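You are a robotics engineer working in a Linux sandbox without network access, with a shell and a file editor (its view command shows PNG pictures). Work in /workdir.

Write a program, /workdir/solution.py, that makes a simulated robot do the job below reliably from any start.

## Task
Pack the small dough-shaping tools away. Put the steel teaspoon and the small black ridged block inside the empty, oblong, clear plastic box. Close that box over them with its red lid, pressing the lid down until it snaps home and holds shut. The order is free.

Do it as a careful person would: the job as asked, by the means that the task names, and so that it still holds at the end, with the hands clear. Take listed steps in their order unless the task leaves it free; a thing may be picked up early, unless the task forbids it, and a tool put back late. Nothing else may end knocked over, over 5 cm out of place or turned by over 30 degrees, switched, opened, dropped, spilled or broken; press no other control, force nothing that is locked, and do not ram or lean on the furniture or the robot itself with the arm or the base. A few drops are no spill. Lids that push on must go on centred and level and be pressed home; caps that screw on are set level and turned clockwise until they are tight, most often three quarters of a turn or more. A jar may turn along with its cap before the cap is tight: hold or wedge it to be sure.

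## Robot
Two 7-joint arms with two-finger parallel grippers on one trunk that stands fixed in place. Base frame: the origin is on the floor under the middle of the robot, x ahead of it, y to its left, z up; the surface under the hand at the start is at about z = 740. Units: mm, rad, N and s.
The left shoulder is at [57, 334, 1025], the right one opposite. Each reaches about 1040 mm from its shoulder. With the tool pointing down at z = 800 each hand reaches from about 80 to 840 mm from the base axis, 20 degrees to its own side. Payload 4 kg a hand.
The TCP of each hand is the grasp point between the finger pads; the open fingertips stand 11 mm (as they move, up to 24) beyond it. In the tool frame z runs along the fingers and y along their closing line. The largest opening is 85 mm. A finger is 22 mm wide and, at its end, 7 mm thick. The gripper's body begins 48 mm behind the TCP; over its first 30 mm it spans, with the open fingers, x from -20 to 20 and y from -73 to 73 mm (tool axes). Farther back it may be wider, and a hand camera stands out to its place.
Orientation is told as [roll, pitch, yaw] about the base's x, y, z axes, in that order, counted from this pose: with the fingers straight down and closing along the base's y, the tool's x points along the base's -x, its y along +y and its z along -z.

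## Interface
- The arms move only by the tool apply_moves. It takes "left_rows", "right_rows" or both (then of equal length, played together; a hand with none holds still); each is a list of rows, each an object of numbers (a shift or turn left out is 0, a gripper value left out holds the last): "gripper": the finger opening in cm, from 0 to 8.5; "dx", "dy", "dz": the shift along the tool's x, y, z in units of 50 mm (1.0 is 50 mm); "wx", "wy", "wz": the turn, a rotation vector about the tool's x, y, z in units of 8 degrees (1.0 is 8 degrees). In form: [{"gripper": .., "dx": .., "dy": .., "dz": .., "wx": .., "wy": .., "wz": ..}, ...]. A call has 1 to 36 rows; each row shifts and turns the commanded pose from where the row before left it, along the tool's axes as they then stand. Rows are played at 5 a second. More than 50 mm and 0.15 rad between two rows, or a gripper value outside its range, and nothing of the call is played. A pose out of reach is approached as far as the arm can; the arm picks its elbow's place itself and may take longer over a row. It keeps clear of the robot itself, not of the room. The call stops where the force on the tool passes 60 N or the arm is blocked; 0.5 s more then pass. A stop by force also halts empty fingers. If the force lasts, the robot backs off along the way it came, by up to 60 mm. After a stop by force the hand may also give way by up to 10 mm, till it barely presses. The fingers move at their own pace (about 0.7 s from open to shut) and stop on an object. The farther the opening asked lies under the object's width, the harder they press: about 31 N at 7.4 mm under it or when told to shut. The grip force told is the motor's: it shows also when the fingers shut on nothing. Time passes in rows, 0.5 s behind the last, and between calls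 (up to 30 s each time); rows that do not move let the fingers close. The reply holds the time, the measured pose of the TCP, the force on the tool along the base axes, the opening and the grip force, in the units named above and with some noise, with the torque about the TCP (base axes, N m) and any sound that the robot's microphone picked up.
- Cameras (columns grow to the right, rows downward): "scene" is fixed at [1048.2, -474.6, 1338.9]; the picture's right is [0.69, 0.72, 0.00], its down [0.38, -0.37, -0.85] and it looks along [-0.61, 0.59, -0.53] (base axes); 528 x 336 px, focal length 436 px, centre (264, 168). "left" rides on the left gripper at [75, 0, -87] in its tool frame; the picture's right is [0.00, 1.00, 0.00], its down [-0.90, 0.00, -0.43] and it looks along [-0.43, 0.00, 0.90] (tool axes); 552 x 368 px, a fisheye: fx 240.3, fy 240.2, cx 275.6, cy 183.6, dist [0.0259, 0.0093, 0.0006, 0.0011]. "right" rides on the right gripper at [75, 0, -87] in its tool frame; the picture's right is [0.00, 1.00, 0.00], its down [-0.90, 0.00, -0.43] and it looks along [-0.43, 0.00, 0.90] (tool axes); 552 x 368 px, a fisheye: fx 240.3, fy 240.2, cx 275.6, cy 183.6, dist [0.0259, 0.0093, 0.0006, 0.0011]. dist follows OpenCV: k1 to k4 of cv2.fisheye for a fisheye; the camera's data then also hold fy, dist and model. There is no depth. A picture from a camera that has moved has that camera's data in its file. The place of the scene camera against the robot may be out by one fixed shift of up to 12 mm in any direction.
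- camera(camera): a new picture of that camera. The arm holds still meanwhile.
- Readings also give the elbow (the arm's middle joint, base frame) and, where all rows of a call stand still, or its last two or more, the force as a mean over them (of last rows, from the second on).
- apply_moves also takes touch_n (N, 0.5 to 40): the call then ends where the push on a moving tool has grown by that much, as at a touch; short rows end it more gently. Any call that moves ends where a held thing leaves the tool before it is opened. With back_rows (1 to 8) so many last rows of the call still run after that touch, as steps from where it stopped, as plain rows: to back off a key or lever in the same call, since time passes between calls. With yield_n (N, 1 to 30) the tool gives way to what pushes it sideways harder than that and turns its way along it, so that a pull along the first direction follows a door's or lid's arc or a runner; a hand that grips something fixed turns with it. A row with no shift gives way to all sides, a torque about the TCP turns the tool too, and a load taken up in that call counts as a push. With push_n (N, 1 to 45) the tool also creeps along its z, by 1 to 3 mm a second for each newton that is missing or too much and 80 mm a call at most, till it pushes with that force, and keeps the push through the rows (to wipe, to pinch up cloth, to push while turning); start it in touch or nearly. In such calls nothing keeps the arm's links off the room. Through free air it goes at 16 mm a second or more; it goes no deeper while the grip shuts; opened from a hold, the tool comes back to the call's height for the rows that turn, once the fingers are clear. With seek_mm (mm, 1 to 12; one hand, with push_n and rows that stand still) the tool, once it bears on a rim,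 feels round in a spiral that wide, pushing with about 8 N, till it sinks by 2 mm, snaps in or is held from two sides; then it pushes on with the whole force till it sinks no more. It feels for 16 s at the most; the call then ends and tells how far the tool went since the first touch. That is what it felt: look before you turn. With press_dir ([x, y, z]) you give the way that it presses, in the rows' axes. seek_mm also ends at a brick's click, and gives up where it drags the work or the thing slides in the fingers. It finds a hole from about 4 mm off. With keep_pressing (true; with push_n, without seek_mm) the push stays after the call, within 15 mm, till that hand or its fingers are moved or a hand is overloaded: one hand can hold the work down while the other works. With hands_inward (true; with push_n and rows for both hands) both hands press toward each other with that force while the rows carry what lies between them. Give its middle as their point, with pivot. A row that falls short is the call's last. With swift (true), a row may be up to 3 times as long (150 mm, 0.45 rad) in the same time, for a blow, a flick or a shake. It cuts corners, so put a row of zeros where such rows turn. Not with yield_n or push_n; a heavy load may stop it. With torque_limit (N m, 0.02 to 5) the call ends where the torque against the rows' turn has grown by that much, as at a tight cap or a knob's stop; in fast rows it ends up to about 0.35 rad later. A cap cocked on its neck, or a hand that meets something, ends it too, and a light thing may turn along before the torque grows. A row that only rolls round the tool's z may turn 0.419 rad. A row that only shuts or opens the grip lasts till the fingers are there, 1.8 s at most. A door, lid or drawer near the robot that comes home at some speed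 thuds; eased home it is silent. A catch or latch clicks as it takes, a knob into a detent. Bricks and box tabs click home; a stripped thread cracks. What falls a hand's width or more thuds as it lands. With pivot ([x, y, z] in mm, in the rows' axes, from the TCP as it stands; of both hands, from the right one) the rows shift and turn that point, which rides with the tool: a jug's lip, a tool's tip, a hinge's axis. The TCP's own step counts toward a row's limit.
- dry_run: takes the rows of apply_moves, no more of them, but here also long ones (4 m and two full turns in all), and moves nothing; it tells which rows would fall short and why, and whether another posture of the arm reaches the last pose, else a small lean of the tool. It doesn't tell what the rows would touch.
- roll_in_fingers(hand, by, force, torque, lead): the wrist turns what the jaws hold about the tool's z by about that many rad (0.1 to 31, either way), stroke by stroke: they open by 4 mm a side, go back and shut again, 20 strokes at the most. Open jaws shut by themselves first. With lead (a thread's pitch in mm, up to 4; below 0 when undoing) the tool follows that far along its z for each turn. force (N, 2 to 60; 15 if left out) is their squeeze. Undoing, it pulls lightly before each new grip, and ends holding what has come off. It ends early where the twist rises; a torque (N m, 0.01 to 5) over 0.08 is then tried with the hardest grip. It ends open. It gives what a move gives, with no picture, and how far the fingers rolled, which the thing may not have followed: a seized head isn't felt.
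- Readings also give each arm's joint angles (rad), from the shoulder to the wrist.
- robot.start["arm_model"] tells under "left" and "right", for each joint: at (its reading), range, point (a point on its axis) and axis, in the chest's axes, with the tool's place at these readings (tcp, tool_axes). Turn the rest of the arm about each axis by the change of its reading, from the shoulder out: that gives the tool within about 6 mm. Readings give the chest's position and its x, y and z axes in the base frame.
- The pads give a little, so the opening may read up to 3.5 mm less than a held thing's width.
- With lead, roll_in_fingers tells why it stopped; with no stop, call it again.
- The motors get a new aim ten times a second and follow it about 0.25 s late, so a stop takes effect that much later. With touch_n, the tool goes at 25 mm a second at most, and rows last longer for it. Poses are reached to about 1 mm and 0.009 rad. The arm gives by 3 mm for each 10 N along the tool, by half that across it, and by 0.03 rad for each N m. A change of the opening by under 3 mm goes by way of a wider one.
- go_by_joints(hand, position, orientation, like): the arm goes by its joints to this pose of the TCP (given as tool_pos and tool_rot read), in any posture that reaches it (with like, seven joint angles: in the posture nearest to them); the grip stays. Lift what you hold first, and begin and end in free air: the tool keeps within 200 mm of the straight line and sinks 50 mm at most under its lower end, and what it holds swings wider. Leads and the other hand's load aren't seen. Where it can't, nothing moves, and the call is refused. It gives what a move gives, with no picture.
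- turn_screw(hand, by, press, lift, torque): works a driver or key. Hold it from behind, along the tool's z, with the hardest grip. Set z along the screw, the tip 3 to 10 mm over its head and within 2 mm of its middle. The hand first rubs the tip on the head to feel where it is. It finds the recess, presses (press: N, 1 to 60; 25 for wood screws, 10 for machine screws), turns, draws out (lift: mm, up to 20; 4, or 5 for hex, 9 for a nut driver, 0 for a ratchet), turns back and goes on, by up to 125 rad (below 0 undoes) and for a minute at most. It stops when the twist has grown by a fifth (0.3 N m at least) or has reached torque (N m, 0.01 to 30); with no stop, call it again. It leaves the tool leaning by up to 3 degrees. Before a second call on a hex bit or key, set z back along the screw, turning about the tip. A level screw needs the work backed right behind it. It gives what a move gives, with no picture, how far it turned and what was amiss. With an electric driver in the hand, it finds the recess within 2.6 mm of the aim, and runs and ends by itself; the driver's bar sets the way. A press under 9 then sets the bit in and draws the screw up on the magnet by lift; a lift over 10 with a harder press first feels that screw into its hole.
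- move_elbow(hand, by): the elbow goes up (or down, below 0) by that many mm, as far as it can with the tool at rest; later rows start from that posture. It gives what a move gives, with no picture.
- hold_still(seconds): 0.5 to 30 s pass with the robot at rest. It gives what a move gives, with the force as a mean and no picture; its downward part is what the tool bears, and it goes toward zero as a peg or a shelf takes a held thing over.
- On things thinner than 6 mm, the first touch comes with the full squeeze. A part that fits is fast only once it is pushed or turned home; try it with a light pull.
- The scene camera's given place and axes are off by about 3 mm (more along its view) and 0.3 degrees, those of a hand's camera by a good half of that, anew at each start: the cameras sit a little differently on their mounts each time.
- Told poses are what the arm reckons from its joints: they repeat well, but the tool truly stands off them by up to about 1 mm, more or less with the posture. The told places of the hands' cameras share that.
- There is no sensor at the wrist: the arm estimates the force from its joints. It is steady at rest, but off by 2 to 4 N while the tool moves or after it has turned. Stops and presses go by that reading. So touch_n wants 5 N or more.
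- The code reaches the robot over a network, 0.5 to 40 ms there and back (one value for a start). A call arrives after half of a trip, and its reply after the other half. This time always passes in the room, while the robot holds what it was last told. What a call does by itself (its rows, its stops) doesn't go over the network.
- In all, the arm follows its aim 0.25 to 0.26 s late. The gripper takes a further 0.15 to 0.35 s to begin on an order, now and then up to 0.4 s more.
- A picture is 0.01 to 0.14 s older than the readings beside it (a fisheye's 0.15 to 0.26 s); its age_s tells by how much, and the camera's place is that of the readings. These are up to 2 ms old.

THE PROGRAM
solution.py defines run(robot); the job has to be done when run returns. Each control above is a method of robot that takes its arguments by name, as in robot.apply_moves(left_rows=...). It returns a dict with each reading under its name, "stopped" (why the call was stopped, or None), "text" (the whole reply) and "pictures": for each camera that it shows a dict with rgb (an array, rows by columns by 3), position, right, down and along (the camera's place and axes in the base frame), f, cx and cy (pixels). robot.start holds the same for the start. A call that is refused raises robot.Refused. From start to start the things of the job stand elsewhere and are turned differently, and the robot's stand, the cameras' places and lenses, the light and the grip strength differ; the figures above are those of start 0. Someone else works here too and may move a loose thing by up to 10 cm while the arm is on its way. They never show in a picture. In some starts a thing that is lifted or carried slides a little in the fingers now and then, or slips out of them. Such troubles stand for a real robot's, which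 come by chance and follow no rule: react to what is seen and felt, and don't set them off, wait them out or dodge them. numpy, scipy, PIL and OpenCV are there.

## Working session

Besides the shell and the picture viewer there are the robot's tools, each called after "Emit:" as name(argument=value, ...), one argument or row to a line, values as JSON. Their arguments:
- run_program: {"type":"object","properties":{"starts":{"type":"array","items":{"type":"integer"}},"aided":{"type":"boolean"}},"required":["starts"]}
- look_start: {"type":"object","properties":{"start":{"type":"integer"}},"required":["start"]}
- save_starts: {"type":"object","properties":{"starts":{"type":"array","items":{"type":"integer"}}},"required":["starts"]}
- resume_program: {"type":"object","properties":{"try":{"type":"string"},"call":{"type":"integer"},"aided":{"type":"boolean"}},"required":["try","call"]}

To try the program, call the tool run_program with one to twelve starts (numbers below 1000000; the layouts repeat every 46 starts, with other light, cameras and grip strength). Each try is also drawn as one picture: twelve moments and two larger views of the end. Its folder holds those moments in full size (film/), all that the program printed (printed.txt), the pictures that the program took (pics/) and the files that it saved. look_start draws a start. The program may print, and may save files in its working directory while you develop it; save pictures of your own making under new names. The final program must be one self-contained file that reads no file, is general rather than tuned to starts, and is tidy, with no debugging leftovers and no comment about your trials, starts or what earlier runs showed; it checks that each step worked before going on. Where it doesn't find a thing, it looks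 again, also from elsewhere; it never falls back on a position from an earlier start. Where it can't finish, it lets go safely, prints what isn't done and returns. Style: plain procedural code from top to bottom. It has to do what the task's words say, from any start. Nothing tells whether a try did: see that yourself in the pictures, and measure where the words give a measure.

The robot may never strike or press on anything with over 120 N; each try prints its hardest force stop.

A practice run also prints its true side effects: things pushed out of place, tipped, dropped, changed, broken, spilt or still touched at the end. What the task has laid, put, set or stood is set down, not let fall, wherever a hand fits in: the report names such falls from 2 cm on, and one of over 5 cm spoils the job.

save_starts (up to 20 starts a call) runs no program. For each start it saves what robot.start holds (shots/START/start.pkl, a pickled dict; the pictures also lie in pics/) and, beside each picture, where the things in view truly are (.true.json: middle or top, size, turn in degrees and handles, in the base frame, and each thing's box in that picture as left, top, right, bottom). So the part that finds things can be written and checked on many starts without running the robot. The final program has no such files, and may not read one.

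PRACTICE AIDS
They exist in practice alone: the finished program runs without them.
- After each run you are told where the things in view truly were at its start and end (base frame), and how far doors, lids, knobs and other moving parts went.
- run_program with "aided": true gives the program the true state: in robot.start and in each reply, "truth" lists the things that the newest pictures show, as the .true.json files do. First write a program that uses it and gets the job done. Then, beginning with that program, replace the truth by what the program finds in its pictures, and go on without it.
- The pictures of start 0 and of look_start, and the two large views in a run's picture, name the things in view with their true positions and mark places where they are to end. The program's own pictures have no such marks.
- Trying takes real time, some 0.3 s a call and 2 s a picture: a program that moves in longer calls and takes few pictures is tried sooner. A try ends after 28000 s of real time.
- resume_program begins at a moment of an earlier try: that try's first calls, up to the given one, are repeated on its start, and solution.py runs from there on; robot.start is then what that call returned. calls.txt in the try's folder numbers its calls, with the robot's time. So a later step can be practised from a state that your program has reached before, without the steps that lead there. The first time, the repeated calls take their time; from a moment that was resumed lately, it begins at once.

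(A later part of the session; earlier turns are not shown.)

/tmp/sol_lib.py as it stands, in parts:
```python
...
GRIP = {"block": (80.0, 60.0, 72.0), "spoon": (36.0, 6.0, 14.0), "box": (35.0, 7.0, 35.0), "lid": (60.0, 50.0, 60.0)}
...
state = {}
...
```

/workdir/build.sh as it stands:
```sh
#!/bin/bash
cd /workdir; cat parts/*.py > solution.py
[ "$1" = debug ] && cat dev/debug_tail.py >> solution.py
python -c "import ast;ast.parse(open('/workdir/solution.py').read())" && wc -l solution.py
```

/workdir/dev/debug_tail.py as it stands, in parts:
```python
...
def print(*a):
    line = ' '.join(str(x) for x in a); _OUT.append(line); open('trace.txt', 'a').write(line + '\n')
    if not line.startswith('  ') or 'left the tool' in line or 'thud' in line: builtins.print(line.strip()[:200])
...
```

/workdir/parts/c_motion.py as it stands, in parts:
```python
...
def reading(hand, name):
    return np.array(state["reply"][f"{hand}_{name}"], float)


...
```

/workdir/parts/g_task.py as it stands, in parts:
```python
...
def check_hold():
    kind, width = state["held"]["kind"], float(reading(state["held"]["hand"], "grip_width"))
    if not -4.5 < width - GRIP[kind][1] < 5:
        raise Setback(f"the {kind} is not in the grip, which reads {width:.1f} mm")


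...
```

Emit:
run_program(
  starts=[3,25,2,4],
  aided=true,
)

```text
start 3: the program ran to its end; ended at 360 s after 203 calls; force stops 0; side effects: none; picture: runs/023_start3/film.png
truly, at the start (base frame, mm): teaspoon middle [965.0, 156.0, 747.0], turned 156.0 degrees; food box top [803.0, 85.0, 744.0], turned -66.0 degrees; small ridged block middle [929.0, -10.0, 746.0], turned -98.0 degrees; food box middle [803.0, 85.0, 770.0], turned -66.0 degrees; lid middle [730.0, -170.0, 753.0], turned -90.0 degrees
truly, at the end (base frame, mm): teaspoon middle [793.0, 79.0, 751.0], turned 120.0 degrees; food box top [795.0, 80.0, 744.0], turned -67.0 degrees; small ridged block middle [784.0, 68.0, 758.0], turned -56.0 degrees; food box middle [795.0, 80.0, 770.0], turned -67.0 degrees
#36 t=88.9 left stop=row 3 (left hand): the held thing left the tool [] F=[-0.7, -3.0, -1.1] w=0.0
While putting the spoon and the block in the box: the left hand stopped short: stopped in row 3 (left hand): the held thing left the tool; the commanded pose is now the measured one
#57 t=120.9 left stop=row 4 (left hand): the held thing left the tool [] F=[-0.8, -2.3, 1.4] w=0.0
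While putting the spoon and the block in the box: the left hand stopped short: stopped in row 4 (left hand): the held thing left the tool; the commanded pose is now the measured one
END clock 359.5 calls 203 cpu 42

start 25: the program ran to its end; ended at 239 s after 135 calls; force stops 0; side effects: none; picture: runs/023_start25/film.png
truly, at the start (base frame, mm): teaspoon middle [679.0, 318.0, 747.0], turned -65.0 degrees; food box top [899.0, 42.0, 744.0], turned -9.0 degrees; small ridged block middle [789.0, 342.0, 746.0], turned 123.0 degrees; food box middle [899.0, 42.0, 770.0], turned -9.0 degrees; lid middle [680.0, -170.0, 753.0], turned -90.0 degrees
truly, at the end (base frame, mm): food box top [897.0, 45.0, 744.0], turned -9.0 degrees; small ridged block middle [898.0, 45.0, 750.0], turned -12.0 degrees; food box middle [897.0, 45.0, 770.0], turned -9.0 degrees
END clock 238.6 calls 135 cpu 31

start 2: the program ran to its end; ended at 210 s after 115 calls; force stops 0; side effects: none; picture: runs/023_start2/film.png
truly, at the start (base frame, mm): teaspoon middle [796.0, 145.0, 747.0], turned -128.0 degrees; food box top [620.0, -25.0, 744.0], turned 106.0 degrees; small ridged block middle [871.0, -193.0, 746.0], turned -80.0 degrees; food box middle [620.0, -25.0, 770.0], turned 106.0 degrees; lid middle [730.0, -270.0, 753.0], turned -90.0 degrees
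truly, at the end (base frame, mm): teaspoon middle [620.0, -19.0, 757.0], turned 108.0 degrees; food box top [619.0, -20.0, 744.0], turned 107.0 degrees; small ridged block middle [631.0, -20.0, 750.0], turned -69.0 degrees; food box middle [619.0, -20.0, 770.0], turned 107.0 degrees; lid middle [619.0, -20.0, 799.0], turned 107.0 degrees
END clock 209.7 calls 115 cpu 27

start 4: the program ran to its end; ended at 260 s after 153 calls; force stops 0; side effects: none; picture: runs/023_start4/film.png
truly, at the start (base frame, mm): teaspoon middle [767.0, 465.0, 747.0], turned 56.0 degrees; food box top [729.0, 127.0, 744.0], turned -104.0 degrees; small ridged block middle [881.0, 311.0, 746.0], turned -75.0 degrees; food box middle [729.0, 127.0, 770.0], turned -104.0 degrees
truly, at the end (base frame, mm): teaspoon middle [726.0, 121.0, 751.0], turned -102.0 degrees; food box top [727.0, 121.0, 744.0], turned -103.0 degrees; small ridged block middle [710.0, 124.0, 757.0], turned -107.0 degrees; food box middle [727.0, 121.0, 770.0], turned -103.0 degrees; lid middle [727.0, 121.0, 799.0], turned -103.0 degrees
While putting the spoon and the block in the box: the block is not in the grip, which reads 0.0 mm
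END clock 259.9 calls 153 cpu 27
```

```bash
cd /workdir && cut -c1-190 runs/023_start3/trace.txt | sed -n 5,110p
```

```text
  #15 edge 554.0
  #15 rearrange ['block', 'spoon'] ('spoon', array([-225.,  120.,    0.]))
  #17 spot spoon at [962.8 158.3 747. ] yaw 158 err [-2.2  2.3] 2.3 truez 747.0 tilt 0
  #17 rearrange ['block', 'spoon'] ('spoon', array([-210.,  165.,    0.]))
      #21 t=62.6 left stop=row 8 (left hand): TOUCH [] F=[2.9, -0.7, -0.2] w=0.0
  #21 touch_down 0.8172958499594642 z 770.2 w 0.0
  #21 touch spoon left lean 32
  #27 spot spoon at [752.2 318.3 747. ] yaw 156 err [-2.8  1.3] -0.4 truez 747.0 tilt 0
  #27 shifted spoon [-210.  165.    0.] box shift [0. 0. 0.]
  #27 plan spoon ('left', 0.35, 1, 1)
  #29 spot spoon at [751.6 317.9 747. ] yaw 155 err [-3.4  0.9] -1.1 truez 747.0 tilt 0
  #33 touch_down None z 766.8 w 36.4
  #34 grip left spoon 5.9
      #36 t=88.9 left stop=row 3 (left hand): the held thing left the tool [] F=[-0.7, -3.0, -1.1] w=0.0
While putting the spoon and the block in the box: the left hand stopped short: stopped in row 3 (left hand): the held thing left the tool; the commanded pose is now the measured one
  #40 spot lid at [ 732.3 -169.8  753. ] yaw -90 err [2.3 0.2] -0.3 truez 753.0 tilt 3
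  #44 spot box at [804.3  83.9 801. ] yaw 113 err [ 1.3 -1.1] -0.7 truez 770.0 tilt 0
  #46 spot block at [930.5 -11.5 747. ] yaw 78 err [ 1.5 -1.5] -3.9 truez 746.0 tilt 0
  #48 spot spoon at [782.5 295.6 747. ] yaw 163 err [-1.5  0.6] -1.0 truez 747.0 tilt 0
  #48 plan spoon ('left', 0.35, 1, 1)
  #50 spot spoon at [782.3 294.8 747. ] yaw 164 err [-1.7 -0.2] -0.5 truez 747.0 tilt 0
  #54 touch_down None z 767.2 w 36.4
  #55 grip left spoon 5.9
      #57 t=120.9 left stop=row 4 (left hand): the held thing left the tool [] F=[-0.8, -2.3, 1.4] w=0.0
While putting the spoon and the block in the box: the left hand stopped short: stopped in row 4 (left hand): the held thing left the tool; the commanded pose is now the measured one
  #61 spot lid at [ 732.1 -169.9  753. ] yaw -90 err [2.1 0.1] -0.2 truez 753.0 tilt 3
  #65 spot box at [804.  84. 801.] yaw 113 err [ 1. -1.] -0.7 truez 770.0 tilt 0
  #67 spot block at [928.4 -11.5 747. ] yaw 81 err [-0.6 -1.5] -1.0 truez 746.0 tilt 0
  #69 spot spoon at [792.6 306.3 747. ] yaw 157 err [-0.4  0.3] -2.6 truez 747.0 tilt 18
  #69 plan spoon ('left', 0.35, 1, 1)
  #71 spot spoon at [792.  306.3 747. ] yaw 158 err [-1.   0.3] -2.1 truez 747.0 tilt 18
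  #75 touch_down None z 767.6 w 36.4
  #76 grip left spoon 5.9
  #79 spot box at [802.4  83.7 801. ] yaw 113 err [-0.6 -1.3] -0.5 truez 770.0 tilt 0
  #81 spot box at [801.8  83.7 801. ] yaw 113 err [-1.2 -1.3] -0.6 truez 770.0 tilt 0
  #83 touch_down None z 786.8 w 5.6
  #88 spot box at [804.2  83.9 801. ] yaw 113 err [ 1.2 -1.1] -0.6 truez 770.0 tilt 0
  #88 spot spoon None (true [801.0, 84.0, 751.0])
  #88 in box spoon 0.34
  #88 rearrange ['block'] ('box', array([-75.,  15.,   0.]))
  #90 spot box at [804.2  84.  801. ] yaw 113 err [ 1.2 -1. ] -0.6 truez 770.0 tilt 0
  #90 rearrange ['block'] ('box', array([-75.,  15.,   0.]))
  #94 touch_down None z 801.2 w 35.6
  #95 grip left box 7.2
  #101 spot box at [731.8  98.2 801. ] yaw 113 err [ 0.8 -0.8] -0.4 truez 770.0 tilt 0
  #101 shifted box [-75.  15.   0.] box shift [-72.4  14.1   0. ]
  #101 rearrange ['block'] ('block', array([-180.,  405.,    0.]))
  #103 spot block at [930.5 -12.6 747. ] yaw 78 err [ 1.5 -2.6] -4.5 truez 746.0 tilt 0
  #103 rearrange ['block'] ('block', array([-180.,  390.,    0.]))
      #107 t=204.2 left stop=row 7 (left hand): TOUCH [] F=[2.5, 0.9, 2.0] w=0.0
  #107 touch_down -1.2918780468253317 z 776.1 w 0.0
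  #107 touch block left lean 48
  #114 spot block at [742.  352.8 747. ] yaw 78 err [-0.  -1.2] 2.8 truez 746.0 tilt 0
  #114 shifted block [-180.  390.    0.] box shift [-72.4  14.1   0. ]
  #114 plan block ('left', 0.0, 1, 1)
  #116 spot block at [741.7 352.7 747. ] yaw 73 err [-0.3 -1.3] -2.3 truez 746.0 tilt 0
  #120 touch_down None z 758.9 w 80.5
  #121 grip left block 60.5
  #124 spot box at [732.1  98.4 801. ] yaw 113 err [ 1.1 -0.6] -0.4 truez 770.0 tilt 0
  #126 spot box at [732.8  99.2 801. ] yaw 113 err [1.8 0.2] -0.4 truez 770.0 tilt 0
      #128 t=243.2 left stop=row 13 (left hand): TOUCH [] F=[0.2, 0.0, -0.3] w=59.9
  #128 touch_down 5.580772785440217 z 783.1 w 59.9
  #133 spot box at [732.   98.2 801. ] yaw 113 err [ 1.  -0.8] -0.3 truez 770.0 tilt 0
  #133 spot block None (true [720.0, 87.0, 758.0])
  #133 in box block 0.90
  #133 rearrange ['lid'] ('lid', array([-75.,  45.,   0.]))
  #136 spot lid at [ 732.3 -169.9  753. ] yaw -90 err [2.3 0.1] -0.2 truez 753.0 tilt 3
  #136 rearrange ['lid'] ('lid', array([-75.,  45.,   0.]))
      #140 t=261.8 right stop=row 8 (right hand): TOUCH [] F=[0.9, -0.3, 1.6] w=40.0
  #140 touch_down -0.04171097297421511 z 781.1 w 40.0
  #140 touch lid right lean 0
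  #146 spot lid at [ 659.3 -135.5  753. ] yaw -90 err [2.3 1.5] -0.2 truez 753.0 tilt 3
  #146 shifted lid [-75.  45.   0.] box shift [-72.4  14.1   0. ]
  #149 spot box at [728.7  98.4 801. ] yaw 113 err [-2.3 -0.6] -0.4 truez 770.0 tilt 0
  #151 spot box at [732.4 101.1 801. ] yaw 113 err [1.4 2.1] -0.3 truez 770.0 tilt 0
  #151 MEASURE left box at [730.5  99.7 801. ] yaw 113 err [-0.5  0.7] -0.4 truez 770.0 tilt 0
  #153 spot lid at [ 659.3 -135.3  753. ] yaw -90 err [2.3 1.7] -0.0 truez 753.0 tilt 3
  #155 spot lid at [ 655.4 -136.7  753. ] yaw -90 err [-1.6  0.3] 0.0 truez 753.0 tilt 3
  #155 MEASURE left lid at [ 657.4 -136.   753. ] yaw -90 err [0.4 1. ] 0.0 truez 753.0 tilt 3
  #159 touch_down None z 766.7 w 39.6
  #163 grip left lid 50.0
  #164 in hand [94.1  1.4  6.6] [ 2.7  0.4 -0.3] F [ 0.8  0.3 -2.1] dz -1.3 lid z 754.5 lid at [ 654.3 -142.8  754.5] yaw -90 err [-2.7 -0.8] 0.3 truez 753.0 tilt 3
  #167 spot box at [730.5  96.3 801. ] yaw 112 err [-0.5 -2.7] -0.7 truez 770.0 tilt 0
  #169 in hand [93.9  0.3  6.8] [-0.5  0.5 -0.3] F [-0.3  0.8 -1.5] dz -1.0 lid z 890.7 lid at [716.7 128.7 890.7] yaw -67 err [-1.3 -0.3] 0.2 truez 889.0 tilt 22
  #173 in hand [93.6  0.4  6.9] [ 0.1  0.4 -0.2] F [ 1.2  1.3 -2.5] dz -0.7 lid z 804.6 lid at [729.6  93.3 804.6] yaw -67 err [-1.4 -0.7] -0.1 truez 804.0 tilt 3
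      #175 t=321.9 left stop=row 3 (left hand): TOUCH [] F=[-0.3, 0.5, 1.1] w=50.0
  #175 touch_down -3.167934249776181 z 809.6 w 50.0
  #176 in hand [93.8  0.5  5.6] [-0.2  1.2 -0.2] F [-0.3  0.5  1.1] dz 0.0 lid z 804.0 lid at [729.2  92.2 804. ] yaw -67 err [-0.8 -0.8] -0.4 truez 803.0 tilt 3
  #182 spot lid at [732.8  92.4 801. ] yaw -67 err [ 0.8 -0.6] -0.6 truez 801.0 tilt 0
      #186 t=335.4 left stop=row 8 (left hand): TOUCH [] F=[0.8, 0.1, 1.6] w=0.0
  #186 touch_down -2.344634760637746 z 829.1 w 0.0
  #186 touch lid left lean 4
      #188 t=337.4 left stop= ['heard: snap'] F=[-1.7, 0.6, 16.4] w=0.0
  #192 spot lid at [734.3  92.2 801. ] yaw -67 err [ 1.3 -0.8] -0.7 truez 799.0 tilt 0
      #196 t=348.9 left stop=row 8 (left hand): TOUCH [] F=[-0.7, 1.6, 1.4] w=40.3
  #196 touch_down -3.3339638637183953 z 827.6 w 40.3
  #196 touch lid left lean 12
  #202 spot lid at [795.5  79.  801. ] yaw -67 err [ 0.5 -1. ] 0.3 truez 799.0 tilt 0
  #202 shifted lid [ 62.5 -12.2  -0. ] box shift [-11.1   1.    0. ]
END clock 359.5 calls 203 cpu 42
```

View /workdir/runs/023_start25/film.png

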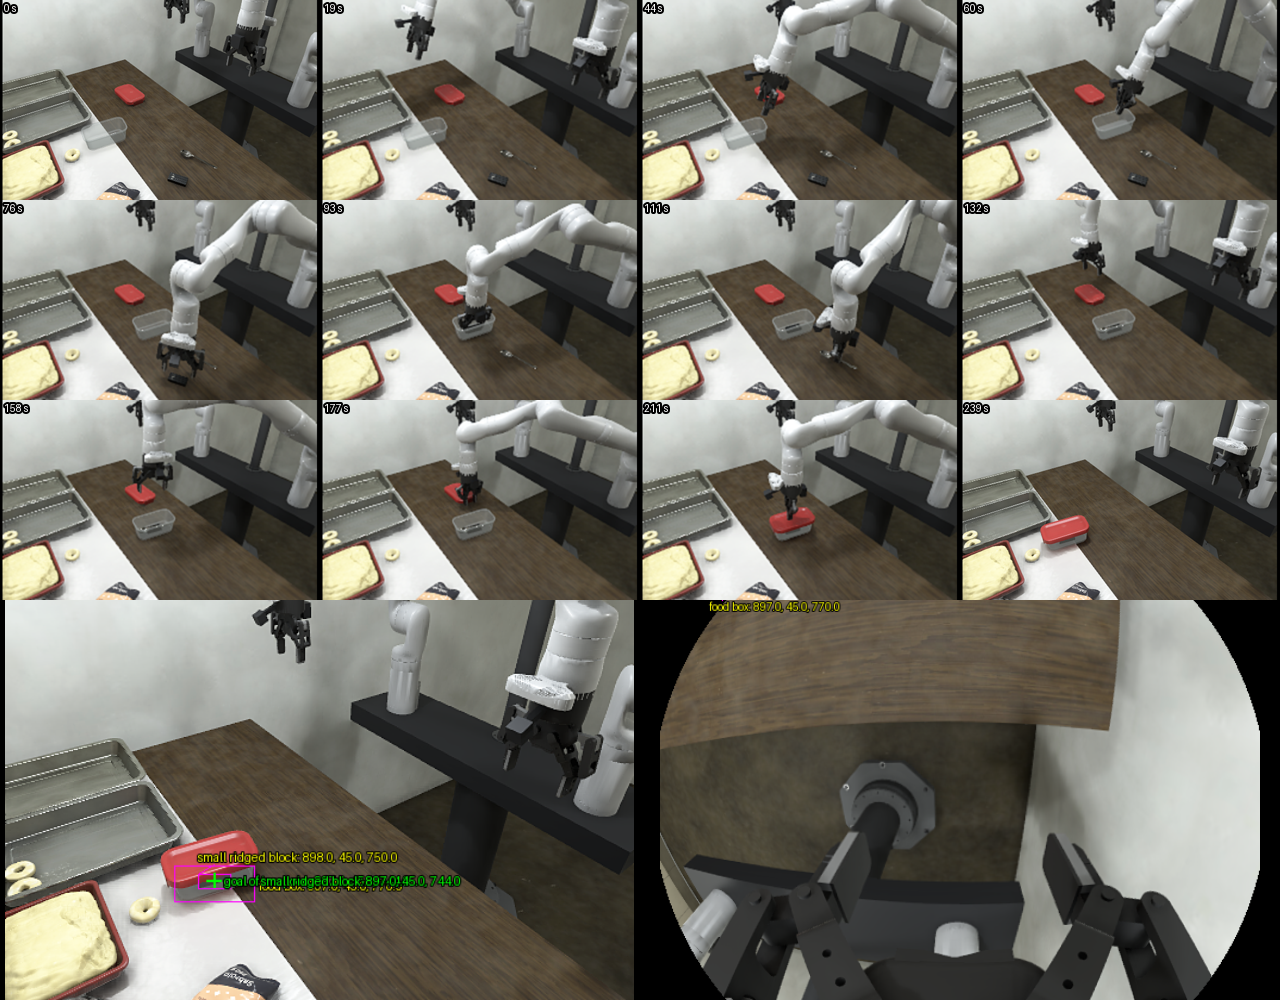

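```bash
cd /workdir; sed -n 32,38p runs/023_start3/calls.txt; cat > solution.py <<'EOF'
import numpy as np
def run(robot):
    def say(t,r): print(t,r['clock'],r['left_grip_width'],r['left_grasp_force'],r.get('stopped'),[l for l in r['text'].split('\n') if 'heard' in l],[(t['centre'],t['tilt']) for t in r.get('truth') or [] if t['name']=='teaspoon' and 'centre' in t], r['left_tool_pos'])
    say('start',robot.start)
    robot.camera(camera='left')
    for i in range(6):
        say('still',robot.apply_moves(left_rows=[{}]*3))
    robot.camera(camera='left')
    for i in range(4):
        say('move',robot.apply_moves(left_rows=[{'dy':0.5}]*3+[{'dy':-0.5}]*3))
    robot.camera(camera='left')
EOF
```

```text
32 83.0 s apply_moves
33 84.9 s apply_moves
34 86.2 s apply_moves
35 87.7 s apply_moves
36 88.9 s apply_moves
37 90.0 s apply_moves
38 92.7 s apply_moves
```

Emit:
resume_program(
  try="023_start3",
  call=35,
  aided=true,
)

```text
start 3: the program ran to its end; ended at 102 s after 13 calls; force stops 0; side effects: none; picture: runs/024_start3/film.png
truly, at the start (base frame, mm): teaspoon middle [965.0, 156.0, 747.0], turned 156.0 degrees; food box top [803.0, 85.0, 744.0], turned -66.0 degrees; small ridged block middle [929.0, -10.0, 746.0], turned -98.0 degrees; food box middle [803.0, 85.0, 770.0], turned -66.0 degrees; lid middle [730.0, -170.0, 753.0], turned -90.0 degrees
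truly, at the end (base frame, mm): teaspoon middle [784.0, 295.0, 747.0], turned 164.0 degrees; food box top [803.0, 85.0, 744.0], turned -66.0 degrees; small ridged block middle [929.0, -10.0, 746.0], turned -98.0 degrees; food box middle [803.0, 85.0, 770.0], turned -66.0 degrees; salt bag middle [1019.0, 392.0, 756.0], turned -80.0 degrees; salt bag middle [1037.0, 295.0, 756.0], turned -62.0 degrees; sugar bag middle [1016.0, 542.0, 766.0], turned -70.0 degrees; lid middle [730.0, -170.0, 753.0], turned -90.0 degrees; clear plastic tub middle [1139.0, 354.0, 770.0], turned -90.0 degrees; egg middle [1139.0, 477.0, 784.0], turned 95.0 degrees; small piece of dough middle [1081.0, 50.0, 749.0]; egg middle [1164.0, 443.0, 765.0], turned 78.0 degrees
start 87.7 4.9 1.8 None [] [([783.0, 294.0, 751.0], 15)] [744.5, 319.0, 829.2]
still 88.9 0.0 32.1 stopped in row 3 (left hand): the held thing left the tool; the commanded pose is now the measured one [] [([784.0, 295.0, 747.0], 0)] [744.5, 319.1, 828.8]
still 90.0 0.0 31.7 None [] [([784.0, 295.0, 747.0], 0)] [744.5, 319.1, 828.8]
still 91.1 0.0 32.1 None [] [([784.0, 295.0, 747.0], 0)] [744.5, 319.1, 828.8]
still 92.2 0.0 31.8 None [] [([784.0, 295.0, 747.0], 0)] [744.5, 319.1, 828.8]
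still 93.4 0.0 32.1 None [] [([784.0, 295.0, 747.0], 0)] [744.5, 319.1, 828.8]
still 94.5 0.0 32.0 None [] [([784.0, 295.0, 747.0], 0)] [744.5, 319.1, 828.8]
move 96.3 0.0 32.0 None [] [([784.0, 295.0, 747.0], 0)] [744.4, 318.7, 828.1]
move 98.2 0.0 32.3 None [] [([784.0, 295.0, 747.0], 0)] [744.5, 320.0, 828.5]
move 100.0 0.0 32.4 None [] [([784.0, 295.0, 747.0], 0)] [744.4, 319.2, 828.6]
move 101.9 0.0 31.9 None [] [([784.0, 295.0, 747.0], 0)] [743.9, 319.6, 828.1]
```

```bash
cd /workdir && cat > solution.py <<'EOF'
import numpy as np
from scipy.spatial.transform import Rotation
def run(robot):
    def say(t,r): print(t,r['clock'],r['left_grip_width'],r['left_grasp_force'],r.get('stopped'),[l for l in r['text'].split('\n') if 'heard' in l],[(t['centre'],t['tilt']) for t in r.get('truth') or [] if t['name']=='teaspoon' and 'centre' in t], r['left_tool_pos'])
    say('start',robot.start)
    R=Rotation.from_euler('xyz',robot.start['left_tool_rot']).as_matrix()@np.diag([-1,1,-1.])
    up=R.T@[0,0,1/50]
    robot.camera(camera='left')
    for i in range(10):
        say('up',robot.apply_moves(left_rows=[dict(zip(('dx','dy','dz'),(up*7).tolist()))]))
        if i in (1,4): robot.camera(camera='left')
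    for i in range(4):
        say('move',robot.apply_moves(left_rows=[{'dy':0.5}]*3+[{'dy':-0.5}]*3))
EOF
```

```text
(no output)
```

Emit:
resume_program(
  try="023_start3",
  call=34,
  aided=true,
)

```text
start 3: the program ran to its end; ended at 101 s after 17 calls; force stops 0; side effects: none; picture: runs/025_start3/film.png
truly, at the start (base frame, mm): teaspoon middle [965.0, 156.0, 747.0], turned 156.0 degrees; food box top [803.0, 85.0, 744.0], turned -66.0 degrees; small ridged block middle [929.0, -10.0, 746.0], turned -98.0 degrees; food box middle [803.0, 85.0, 770.0], turned -66.0 degrees; lid middle [730.0, -170.0, 753.0], turned -90.0 degrees
truly, at the end (base frame, mm): teaspoon middle [786.0, 312.0, 747.0], turned 163.0 degrees; food box top [803.0, 85.0, 744.0], turned -66.0 degrees; small ridged block middle [929.0, -10.0, 746.0], turned -98.0 degrees; food box middle [803.0, 85.0, 770.0], turned -66.0 degrees; salt bag middle [1019.0, 392.0, 756.0], turned -80.0 degrees; salt bag middle [1037.0, 295.0, 756.0], turned -62.0 degrees; sugar bag middle [1016.0, 542.0, 766.0], turned -70.0 degrees; lid middle [730.0, -170.0, 753.0], turned -90.0 degrees; clear plastic tub middle [1139.0, 354.0, 770.0], turned -90.0 degrees; small piece of dough middle [1081.0, 50.0, 749.0]; egg middle [1164.0, 443.0, 765.0], turned 78.0 degrees
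start 86.2 5.9 38.4 None [] [([754.0, 315.0, 747.0], 10)] [744.1, 319.2, 767.1]
up 87.0 5.9 37.9 None [] [([754.0, 315.0, 754.0], 10)] [744.2, 319.2, 773.8]
up 87.7 5.9 38.5 None [] [([754.0, 315.0, 761.0], 10)] [744.3, 319.2, 781.4]
up 88.5 5.9 38.1 None [] [([754.0, 315.0, 769.0], 10)] [743.9, 319.0, 788.5]
up 89.2 5.9 37.7 None [] [([754.0, 315.0, 775.0], 10)] [744.0, 319.1, 795.4]
up 89.9 5.9 38.2 None [] [([754.0, 315.0, 782.0], 10)] [743.8, 319.2, 802.5]
up 90.7 5.9 38.1 None [] [([755.0, 315.0, 789.0], 10)] [744.6, 319.0, 809.2]
up 91.4 5.9 38.2 None [] [([754.0, 315.0, 796.0], 10)] [744.0, 319.1, 816.0]
up 92.2 5.9 0.1 None [] [([781.0, 311.0, 760.0], 21)] [744.9, 318.7, 823.6]
up 93.3 0.0 32.5 stopped in row 1 (left hand): the held thing left the tool; the commanded pose is now the measured one [] [([786.0, 312.0, 747.0], 18)] [743.9, 318.9, 830.9]
up 94.1 0.0 32.3 None [] [([786.0, 312.0, 747.0], 18)] [743.5, 318.7, 837.8]
move 96.0 0.0 32.4 None [] [([786.0, 312.0, 747.0], 18)] [743.8, 318.9, 838.1]
move 97.7 0.0 31.5 None [] [([786.0, 312.0, 747.0], 18)] [743.5, 318.2, 838.4]
move 99.5 0.0 32.1 None [] [([786.0, 312.0, 747.0], 18)] [743.6, 319.4, 837.2]
move 101.3 0.0 32.3 None [] [([786.0, 312.0, 747.0], 18)] [743.7, 318.2, 837.4]
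```

```bash
cd /workdir; python - <<'EOF'
p='parts/g_task.py'; s=open(p).read()
s=s.replace('''    kind, width = state["held"]["kind"], float(reading(state["held"]["hand"], "grip_width"))
    if not -4.5 < width - GRIP[kind][1] < 5:
''','''    hand, kind = state["held"]["hand"], state["held"]["kind"]
    width = float(reading(hand, "grip_width"))
    if not -4.5 < width - GRIP[kind][1] < 5 or reading(hand, "grasp_force") < 5:
''')
open(p,'w').write(s)
EOF
./build.sh debug
```

```text
1251 solution.py
```

Emit:
run_program(
  starts=[5,6,7,8,9,10,11,13,14,15,16,17],
  aided=true,
)

```text
start 5: the program ran to its end; ended at 174 s after 96 calls; force stops 0; side effects: none; picture: runs/026_start5/film.png
truly, at the start (base frame, mm): teaspoon middle [730.0, 276.0, 747.0], turned 23.0 degrees; food box top [735.0, 80.0, 744.0], turned -153.0 degrees; small ridged block middle [587.0, 250.0, 746.0], turned -8.0 degrees; food box middle [735.0, 80.0, 770.0], turned -153.0 degrees
truly, at the end (base frame, mm): teaspoon middle [739.0, 83.0, 760.0], turned 27.0 degrees; food box top [738.0, 83.0, 744.0], turned -153.0 degrees; small ridged block middle [738.0, 81.0, 750.0], turned 25.0 degrees; food box middle [738.0, 83.0, 770.0], turned -153.0 degrees; lid middle [738.0, 83.0, 799.0], turned 27.0 degrees
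END clock 174.3 calls 96 cpu 25

start 6: the program ran to its end; ended at 276 s after 161 calls; force stops 0; side effects: none; picture: runs/026_start6/film.png
truly, at the start (base frame, mm): teaspoon middle [619.0, 371.0, 747.0], turned 32.0 degrees; food box top [691.0, -1.0, 744.0], turned 140.0 degrees; small ridged block middle [913.0, 142.0, 746.0], turned -7.0 degrees; food box middle [691.0, -1.0, 770.0], turned 140.0 degrees; lid middle [730.0, -220.0, 753.0], turned -90.0 degrees
truly, at the end (base frame, mm): teaspoon middle [699.0, -3.0, 751.0], turned -43.0 degrees; food box top [696.0, -4.0, 744.0], turned 140.0 degrees; small ridged block middle [678.0, -14.0, 750.0], turned 140.0 degrees; food box middle [696.0, -4.0, 770.0], turned 140.0 degrees; lid middle [696.0, -4.0, 799.0], turned -41.0 degrees
While putting the spoon and the block in the box: the spoon is not in the grip, which reads 0.0 mm
While putting the spoon and the block in the box: the spoon did not go down into the box
END clock 276.1 calls 161 cpu 30

start 7: the program ran to its end; ended at 207 s after 117 calls; force stops 0; side effects: none; picture: runs/026_start7/film.png
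truly, at the start (base frame, mm): teaspoon middle [617.0, 229.0, 747.0], turned -142.0 degrees; food box top [650.0, -41.0, 744.0], turned 120.0 degrees; small ridged block middle [762.0, 125.0, 746.0], turned -136.0 degrees; food box middle [650.0, -41.0, 770.0], turned 120.0 degrees; lid middle [680.0, -270.0, 753.0], turned -90.0 degrees
truly, at the end (base frame, mm): teaspoon middle [654.0, -44.0, 760.0], turned 119.0 degrees; food box top [655.0, -45.0, 744.0], turned 120.0 degrees; small ridged block middle [653.0, -44.0, 750.0], turned -60.0 degrees; food box middle [655.0, -45.0, 770.0], turned 120.0 degrees; lid middle [655.0, -45.0, 799.0], turned -60.0 degrees
While putting the spoon and the block in the box: the block is not in the grip, which reads 0.0 mm
END clock 206.6 calls 117 cpu 25

start 8: the program ran to its end; ended at 219 s after 128 calls; force stops 0; side effects: none; picture: runs/026_start8/film.png
truly, at the start (base frame, mm): teaspoon middle [808.0, 209.0, 747.0], turned 165.0 degrees; food box top [582.0, 253.0, 744.0], turned -48.0 degrees; small ridged block middle [709.0, 438.0, 746.0], turned -141.0 degrees; food box middle [582.0, 253.0, 770.0], turned -48.0 degrees
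truly, at the end (base frame, mm): teaspoon middle [588.0, 249.0, 757.0], turned 131.0 degrees; food box top [587.0, 248.0, 744.0], turned -48.0 degrees; small ridged block middle [591.0, 245.0, 750.0], turned -49.0 degrees; food box middle [587.0, 248.0, 770.0], turned -48.0 degrees; lid middle [587.0, 248.0, 799.0], turned -48.0 degrees
While putting the spoon and the block in the box: the block is not in the grip, which reads 0.0 mm
END clock 218.9 calls 128 cpu 29

start 9: the program ran to its end; ended at 263 s after 149 calls; force stops 0; side effects: none; picture: runs/026_start9/film.png
truly, at the start (base frame, mm): teaspoon middle [747.0, 172.0, 747.0], turned 57.0 degrees; food box top [891.0, -56.0, 744.0], turned 41.0 degrees; small ridged block middle [936.0, 228.0, 746.0], turned 147.0 degrees; food box middle [891.0, -56.0, 770.0], turned 41.0 degrees
truly, at the end (base frame, mm): teaspoon middle [887.0, -51.0, 751.0], turned 41.0 degrees; food box top [886.0, -50.0, 744.0], turned 42.0 degrees; food box middle [886.0, -50.0, 770.0], turned 42.0 degrees
END clock 262.9 calls 149 cpu 26

start 10: the program ran to its end; ended at 244 s after 134 calls; force stops 0; side effects: none; picture: runs/026_start10/film.png
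truly, at the start (base frame, mm): teaspoon middle [669.0, 198.0, 747.0], turned 27.0 degrees; food box top [880.0, 148.0, 744.0], turned 8.0 degrees; small ridged block middle [702.0, 350.0, 746.0], turned -21.0 degrees; food box middle [880.0, 148.0, 770.0], turned 8.0 degrees; lid middle [730.0, -170.0, 753.0], turned -90.0 degrees
truly, at the end (base frame, mm): food box middle [876.0, 146.0, 770.0], turned 9.0 degrees
END clock 244.4 calls 134 cpu 28

start 11: the program ran to its end; ended at 239 s after 140 calls; force stops 0; side effects: none; picture: runs/026_start11/film.png
truly, at the start (base frame, mm): teaspoon middle [765.0, 337.0, 747.0], turned 101.0 degrees; food box top [721.0, -46.0, 744.0], turned -68.0 degrees; small ridged block middle [864.0, 223.0, 746.0], turned -116.0 degrees; food box middle [721.0, -46.0, 770.0], turned -68.0 degrees; lid middle [780.0, -270.0, 753.0], turned -90.0 degrees
truly, at the end (base frame, mm): teaspoon middle [713.0, -33.0, 757.0], turned 111.0 degrees; food box top [711.0, -33.0, 744.0], turned -68.0 degrees; small ridged block middle [723.0, -35.0, 750.0], turned -69.0 degrees; food box middle [711.0, -33.0, 770.0], turned -68.0 degrees; lid middle [711.0, -33.0, 799.0], turned 112.0 degrees
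END clock 239.5 calls 140 cpu 28

start 13: the program ran to its end; ended at 264 s after 143 calls; force stops 0; side effects: none; picture: runs/026_start13/film.png
truly, at the start (base frame, mm): teaspoon middle [703.0, 439.0, 747.0], turned 2.0 degrees; food box top [751.0, -13.0, 744.0], turned 58.0 degrees; small ridged block middle [1005.0, 64.0, 746.0], turned -8.0 degrees; food box middle [751.0, -13.0, 770.0], turned 58.0 degrees; lid middle [730.0, -220.0, 753.0], turned -90.0 degrees
truly, at the end (base frame, mm): teaspoon middle [744.0, -1.0, 761.0], turned 57.0 degrees; food box top [745.0, -3.0, 744.0], turned 58.0 degrees; food box middle [745.0, -3.0, 770.0], turned 58.0 degrees
END clock 263.8 calls 143 cpu 29

start 14: the program ran to its end; ended at 194 s after 108 calls; force stops 0; side effects: none; picture: runs/026_start14/film.png
truly, at the start (base frame, mm): teaspoon middle [559.0, 330.0, 747.0], turned -20.0 degrees; food box top [663.0, 164.0, 744.0], turned 73.0 degrees; small ridged block middle [824.0, 3.0, 746.0], turned 111.0 degrees; food box middle [663.0, 164.0, 770.0], turned 73.0 degrees; lid middle [680.0, -220.0, 753.0], turned -90.0 degrees
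truly, at the end (base frame, mm): teaspoon middle [666.0, 171.0, 751.0], turned 73.0 degrees; food box top [666.0, 171.0, 744.0], turned 73.0 degrees; food box middle [666.0, 171.0, 770.0], turned 73.0 degrees; lid middle [666.0, 171.0, 799.0], turned 73.0 degrees
END clock 193.8 calls 108 cpu 28

start 15: the program ran to its end; ended at 283 s after 163 calls; force stops 0; side effects: none; picture: runs/026_start15/film.png
truly, at the start (base frame, mm): teaspoon middle [702.0, 559.0, 747.0], turned -146.0 degrees; food box top [700.0, 212.0, 744.0], turned -34.0 degrees; small ridged block middle [904.0, 501.0, 746.0], turned -56.0 degrees; food box middle [700.0, 212.0, 770.0], turned -34.0 degrees
truly, at the end (base frame, mm): small ridged block middle [704.0, 195.0, 756.0], turned -19.0 degrees; food box middle [709.0, 206.0, 770.0], turned -34.0 degrees; lid middle [709.0, 206.0, 799.0], turned -34.0 degrees
#23 t=56.2 left stop=row 10 (left hand): the held thing left the tool [] F=[1.1, -0.3, -0.9] w=0.0
While putting the spoon and the block in the box: the left hand stopped short: stopped in row 10 (left hand): the held thing left the tool; the commanded pose is now the measured one
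#44 t=88.8 left stop=row 13 (left hand): the held thing left the tool [] F=[0.2, -0.6, -0.6] w=0.0
While putting the spoon and the block in the box: the left hand stopped short: stopped in row 13 (left hand): the held thing left the tool; the commanded pose is now the measured one
END clock 282.7 calls 163 cpu 28

start 16: the program ran to its end; ended at 259 s after 151 calls; force stops 0; side effects: none; picture: runs/026_start16/film.png
truly, at the start (base frame, mm): teaspoon middle [786.0, 315.0, 747.0], turned 93.0 degrees; food box top [672.0, 217.0, 744.0], turned -90.0 degrees; small ridged block middle [914.0, 252.0, 746.0], turned 109.0 degrees; food box middle [672.0, 217.0, 770.0], turned -90.0 degrees
truly, at the end (base frame, mm): teaspoon middle [673.0, 209.0, 751.0], turned 93.0 degrees; food box top [675.0, 209.0, 744.0], turned -90.0 degrees; food box middle [675.0, 209.0, 770.0], turned -90.0 degrees; lid middle [675.0, 209.0, 799.0], turned -90.0 degrees
While putting the spoon and the block in the box: the fingertips missed the block
END clock 258.5 calls 151 cpu 29

start 17: the program ran to its end; ended at 212 s after 121 calls; force stops 0; side effects: none; picture: runs/026_start17/film.png
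truly, at the start (base frame, mm): teaspoon middle [682.0, 319.0, 747.0], turned 180.0 degrees; food box top [781.0, 106.0, 744.0], turned -69.0 degrees; small ridged block middle [886.0, 307.0, 746.0], turned -60.0 degrees; food box middle [781.0, 106.0, 770.0], turned -69.0 degrees
truly, at the end (base frame, mm): teaspoon middle [783.0, 96.0, 751.0], turned 111.0 degrees; food box top [783.0, 96.0, 744.0], turned -69.0 degrees; small ridged block middle [768.0, 93.0, 757.0], turned -60.0 degrees; food box middle [783.0, 96.0, 770.0], turned -69.0 degrees
END clock 212.2 calls 121 cpu 27
```

```bash
cd /workdir; for r in runs/02[36]_*; do echo "$r snap=$(grep -c 'heard: snap' $r/trace.txt) $(grep 'heard: snap' $r/trace.txt | grep -o 'F=.*\]') | seat $(grep -B1 'in hand' $r/trace.txt | grep touch_down | awk '{printf "%.1f ",$3}') | lidtouch $(grep -B1 'touch lid' $r/trace.txt | grep touch_down | awk '{printf "%.1f ",$3}') | inbox $(grep 'in box' $r/trace.txt | awk '{printf "%s:%s ",$4,$5}') | $(grep 'in hand' $r/trace.txt | grep -o 'truez.*' | tail -2 | tr '\n' ' ')"; done; cut -c1-170 runs/026_start6/trace.txt | sed -n 6,60p; echo; cut -c1-170 runs/026_start15/trace.txt | sed -n 6,36p
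```

```text
runs/023_start2 snap=1 F=[-1.3, 2.5, 17.7] | seat -1.8  | lidtouch -1.7  | inbox block:0.04 block:0.04 block:0.64 spoon:0.73  | truez 802.0 tilt 1 truez 802.0 tilt 2 
runs/023_start25 snap=1 F=[-5.7, 0.1, 14.5] | seat -4.1  | lidtouch 0.7 -1.8 -2.9  | inbox block:0.23 spoon:0.40  | truez 803.0 tilt 0 truez 801.0 tilt 0 
runs/023_start3 snap=1 F=[-1.7, 0.6, 16.4] | seat -3.2  | lidtouch -0.0 -2.3 -3.3  | inbox spoon:0.34 block:0.90  | truez 804.0 tilt 3 truez 803.0 tilt 3 
runs/023_start4 snap=1 F=[-1.6, 1.5, 18.0] | seat -4.3  | lidtouch 0.7 -1.5  | inbox spoon:0.31 block:0.86  | truez 804.0 tilt 0 truez 801.0 tilt 1 
runs/026_start10 snap=1 F=[-5.5, 1.4, 16.3] | seat -3.7  | lidtouch 1.2 -2.2 -2.8  | inbox block:0.91 spoon:0.62  | truez 804.0 tilt 0 truez 801.0 tilt 0 
runs/026_start11 snap=1 F=[-5.9, -2.8, 14.2] | seat -4.2  | lidtouch 0.5 -1.6 -3.0  | inbox block:0.08 block:0.11 block:0.05 block:0.15 spoon:0.48  | truez 802.0 tilt 1 truez 802.0 tilt 1 
runs/026_start13 snap=1 F=[-1.8, 1.6, 15.2] | seat -4.2  | lidtouch -1.5 -2.7  | inbox block:0.04 block:0.04 block:0.05 block:0.13 spoon:0.62  | truez 802.0 tilt 1 truez 801.0 tilt 1 
runs/026_start14 snap=1 F=[-5.9, 1.7, 17.7] | seat -1.2  | lidtouch -1.8  | inbox spoon:0.34 block:0.88  | truez 806.0 tilt 1 truez 802.0 tilt 1 
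runs/026_start15 snap=1 F=[-5.7, 1.1, 17.1] | seat -2.9  | lidtouch 0.2 -2.2  | inbox spoon:0.40 block:0.86  | truez 802.0 tilt 2 truez 802.0 tilt 2 
runs/026_start16 snap=1 F=[-5.1, -0.3, 18.0] | seat -4.7  | lidtouch 1.1 -2.2  | inbox spoon:0.45 block:0.44  | truez 805.0 tilt 0 truez 801.0 tilt 1 
runs/026_start17 snap=1 F=[-3.3, 2.1, 15.5] | seat -2.5  | lidtouch -0.7 -1.9  | inbox spoon:0.26 block:0.94  | truez 804.0 tilt 1 truez 802.0 tilt 1 
runs/026_start5 snap=1 F=[-2.0, 2.0, 16.8] | seat -1.2  | lidtouch -1.5  | inbox block:0.23 spoon:0.39  | truez 804.0 tilt 0 truez 802.0 tilt 1 
runs/026_start6 snap=1 F=[-4.4, -2.5, 12.5] | seat -2.3  | lidtouch -2.4  | inbox spoon:0.38 block:0.41  | truez 805.0 tilt 1 truez 801.0 tilt 1 
runs/026_start7 snap=1 F=[-4.1, -0.1, 16.9] | seat -2.4  | lidtouch -2.4  | inbox block:0.53 spoon:0.63  | truez 802.0 tilt 1 truez 802.0 tilt 2 
runs/026_start8 snap=1 F=[0.5, 0.8, 12.6] | seat -3.2  | lidtouch 0.9 -1.6  | inbox block:0.64 spoon:0.69  | truez 805.0 tilt 0 truez 802.0 tilt 1 
runs/026_start9 snap=1 F=[-5.0, 1.6, 13.4] | seat -3.2  | lidtouch 0.8 -1.7 1.5  | inbox spoon:0.47 block:0.83  | truez 803.0 tilt 0 truez 802.0 tilt 1 
  #14 plan spoon ('left', 0.17, 0, 1)
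  #16 spot spoon at [623.2 374.6 747. ] yaw 34 err [4.2 3.6] 2.2 truez 747.0 tilt 0
  #20 touch_down None z 766.8 w 36.0
While putting the spoon and the block in the box: the spoon is not in the grip, which reads 0.0 mm
  #26 spot lid at [ 728.3 -219.6  753. ] yaw -90 err [-1.7  0.4] -0.3 truez 753.0 tilt 3
  #28 spot box at [688.9  -0.5 801. ] yaw 140 err [-2.1  0.5] 0.0 truez 770.0 tilt 0
  #32 spot block at [913.2 141.5 747. ] yaw 168 err [ 0.2 -0.5] -5.0 truez 746.0 tilt 0
  #34 spot spoon at [620.6 290.2 747. ] yaw 31 err [2.6 1.2] 2.1 truez 747.0 tilt 13
  #34 plan spoon ('left', 0.17, 0, 1)
  #36 spot spoon at [625.7 293.6 747. ] yaw 33 err [7.7 4.6] 3.8 truez 747.0 tilt 13
  #40 touch_down None z 766.5 w 35.6
  #41 grip left spoon 6.0
  #44 spot box at [690.9  -2.9 801. ] yaw 140 err [-0.1 -1.9] 0.2 truez 770.0 tilt 0
  #46 spot box at [690.2  -1.5 801. ] yaw 140 err [-0.8 -0.5] 0.2 truez 770.0 tilt 0
      #48 t=92.7 left stop=row 6 (left hand): TOUCH [] F=[-1.0, -0.8, -1.1] w=2.8
  #48 touch_down 21.545757098422996 z 810.0 w 2.8
While putting the spoon and the block in the box: the spoon did not go down into the box
      #52 t=101.3 left stop=row 12 (left hand): TOUCH [] F=[-0.2, 0.3, 1.8] w=2.8
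  #52 touch_down 6.8457570984229505 z 774.3 w 2.8
  #57 spot lid at [ 727.9 -219.6  753. ] yaw -90 err [-2.1  0.4] -0.3 truez 753.0 tilt 3
  #59 spot box at [688.8  -0.2 801. ] yaw 140 err [-2.2  0.8] 0.0 truez 770.0 tilt 0
  #63 spot block at [912.5 141.7 747. ] yaw 169 err [-0.5 -0.3] -3.8 truez 746.0 tilt 0
  #65 spot spoon at [619.7 295.1 747. ] yaw 10 err [3.7 2.1] 0.4 truez 747.0 tilt 13
  #65 plan spoon ('left', 0.17, 0, 1)
  #67 spot spoon None (true [616.0, 293.0, 747.0])
  #69 spot spoon at [616.7 293.6 747. ] yaw 12 err [0.7 0.6] 1.9 truez 747.0 tilt 13
  #73 touch_down None z 767.5 w 36.0
  #74 grip left spoon 6.4
  #77 spot box at [691.5  -1.4 801. ] yaw 140 err [ 0.5 -0.4] 0.3 truez 770.0 tilt 0
  #79 spot box at [690.2  -1.  801. ] yaw 140 err [-0.8 -0. ] 0.2 truez 770.0 tilt 0
  #81 touch_down None z 784.6 w 6.4
  #86 spot box at [691.   -0.9 801. ] yaw 140 err [-0.   0.1] 0.2 truez 770.0 tilt 0
  #86 spot spoon None (true [692.0, 1.0, 751.0])
  #86 in box spoon 0.38
  #86 rearrange ['block'] ('block', array([-180.,   60.,    0.]))
  #88 spot block at [913.5 141.1 747. ] yaw 169 err [ 0.5 -0.9] -3.5 truez 746.0 tilt 0
  #88 rearrange ['block'] ('block', array([-180.,   60.,    0.]))
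      #92 t=160.7 left stop=row 8 (left hand): TOUCH [] F=[0.6, -0.7, -1.2] w=0.0
  #92 touch_down -0.48270415004060396 z 778.9 w 0.0
  #92 touch block left lean 32
  #98 spot block at [750.7 200.1 747. ] yaw 170 err [-1.3  0.1] -5.6 truez 746.0 tilt 0
  #98 shifted block [-180.   60.    0.] box shift [0. 0. 0.]
  #98 plan block ('left', 0.0, 0, 1)
  #100 spot block at [752.3 198.2 747. ] yaw 172 err [ 0.3 -1.8] -4.1 truez 746.0 tilt 0
  #104 touch_down None z 759.6 w 80.4
  #105 grip left block 61.2
  #108 spot box at [689.2  -0.2 801. ] yaw 140 err [-1.8  0.8] 0.4 truez 770.0 tilt 0
  #110 spot box at [689.2   1.1 801. ] yaw 140 err [-1.8  2.1] 0.3 truez 770.0 tilt 0
      #112 t=196.1 left stop=row 13 (left hand): TOUCH [] F=[1.1, -0.1, 1.0] w=61.2
  #112 touch_down 0.08077278544021738 z 777.6 w 61.2
  #117 spot box at [691.6  -1.1 801. ] yaw 140 err [ 0.6 -0.1] 0.2 truez 770.0 tilt 0
  #117 spot block None (true [672.0, -11.0, 750.0])
  #117 in box block 0.41
  #120 spot box at [693.7   1.  801. ] yaw 140 err [2.7 2. ] -0.0 truez 770.0 tilt 0
  #122 spot box at [690.3  -4.1 801. ] yaw 140 err [-0.7 -3.1] 0.0 truez 770.0 tilt 0

  #14 plan spoon ('left', 0.0, 1, 1)
  #16 spot spoon at [699.8 557.3 747. ] yaw -146 err [-2.2 -1.7] -0.4 truez 747.0 tilt 0
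  #20 touch_down None z 764.6 w 35.5
  #21 grip left spoon 6.3
      #23 t=56.2 left stop=row 10 (left hand): the held thing left the tool [] F=[1.1, -0.3, -0.9] w=0.0
While putting the spoon and the block in the box: the left hand stopped short: stopped in row 10 (left hand): the held thing left the tool; the commanded pose is now the 
  #27 spot lid at [ 778.3 -221.   753. ] yaw -90 err [-1.7 -1. ] -0.1 truez 753.0 tilt 3
  #31 spot box at [700.6 212.1 801. ] yaw 146 err [0.6 0.1] 0.0 truez 770.0 tilt 0
  #33 spot block at [905.2 499.7 747. ] yaw 121 err [ 1.2 -1.3] -3.4 truez 746.0 tilt 0
  #35 spot spoon at [700.7 499.1 747. ] yaw -162 err [-1.3  0.1] -4.2 truez 747.0 tilt 0
  #35 plan spoon ('left', 0.0, 1, 1)
  #37 spot spoon at [699.1 497.6 747. ] yaw -159 err [-2.9 -1.4] -0.7 truez 747.0 tilt 0
  #41 touch_down None z 766.1 w 35.9
  #42 grip left spoon 6.3
      #44 t=88.8 left stop=row 13 (left hand): the held thing left the tool [] F=[0.2, -0.6, -0.6] w=0.0
While putting the spoon and the block in the box: the left hand stopped short: stopped in row 13 (left hand): the held thing left the tool; the commanded pose is now the 
  #48 spot lid at [ 778.4 -221.2  753. ] yaw -90 err [-1.6 -1.2] -0.1 truez 753.0 tilt 3
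  #52 spot box at [700.8 212.1 801. ] yaw 146 err [0.8 0.1] 0.1 truez 770.0 tilt 0
  #54 spot block at [904.8 500.3 747. ] yaw 121 err [ 0.8 -0.7] -3.3 truez 746.0 tilt 0
  #56 spot spoon at [745.5 317.7 747. ] yaw 132 err [-3.5  4.7] -0.3 truez 747.0 tilt 13
  #56 plan spoon ('left', 0.17, 1, 1)
  #58 spot spoon at [746.2 314.3 747. ] yaw 133 err [-2.8  1.3] 0.6 truez 747.0 tilt 13
  #62 touch_down None z 767.7 w 35.5
  #63 grip left spoon 5.9
  #66 spot box at [700.6 211.3 801. ] yaw 146 err [ 0.6 -0.7] -0.0 truez 770.0 tilt 0
  #68 spot box at [699.9 212.  801. ] yaw 146 err [-0.1 -0. ] 0.1 truez 770.0 tilt 0
  #70 touch_down None z 784.9 w 5.9
  #75 spot box at [704.5 210.2 801. ] yaw 146 err [0.5 0.2] -0.2 truez 770.0 tilt 0
  #75 spot spoon None (true [706.0, 213.0, 751.0])
  #75 in box spoon 0.40
  #75 rearrange ['block'] ('block', array([-165.,  -45.,    0.]))
```

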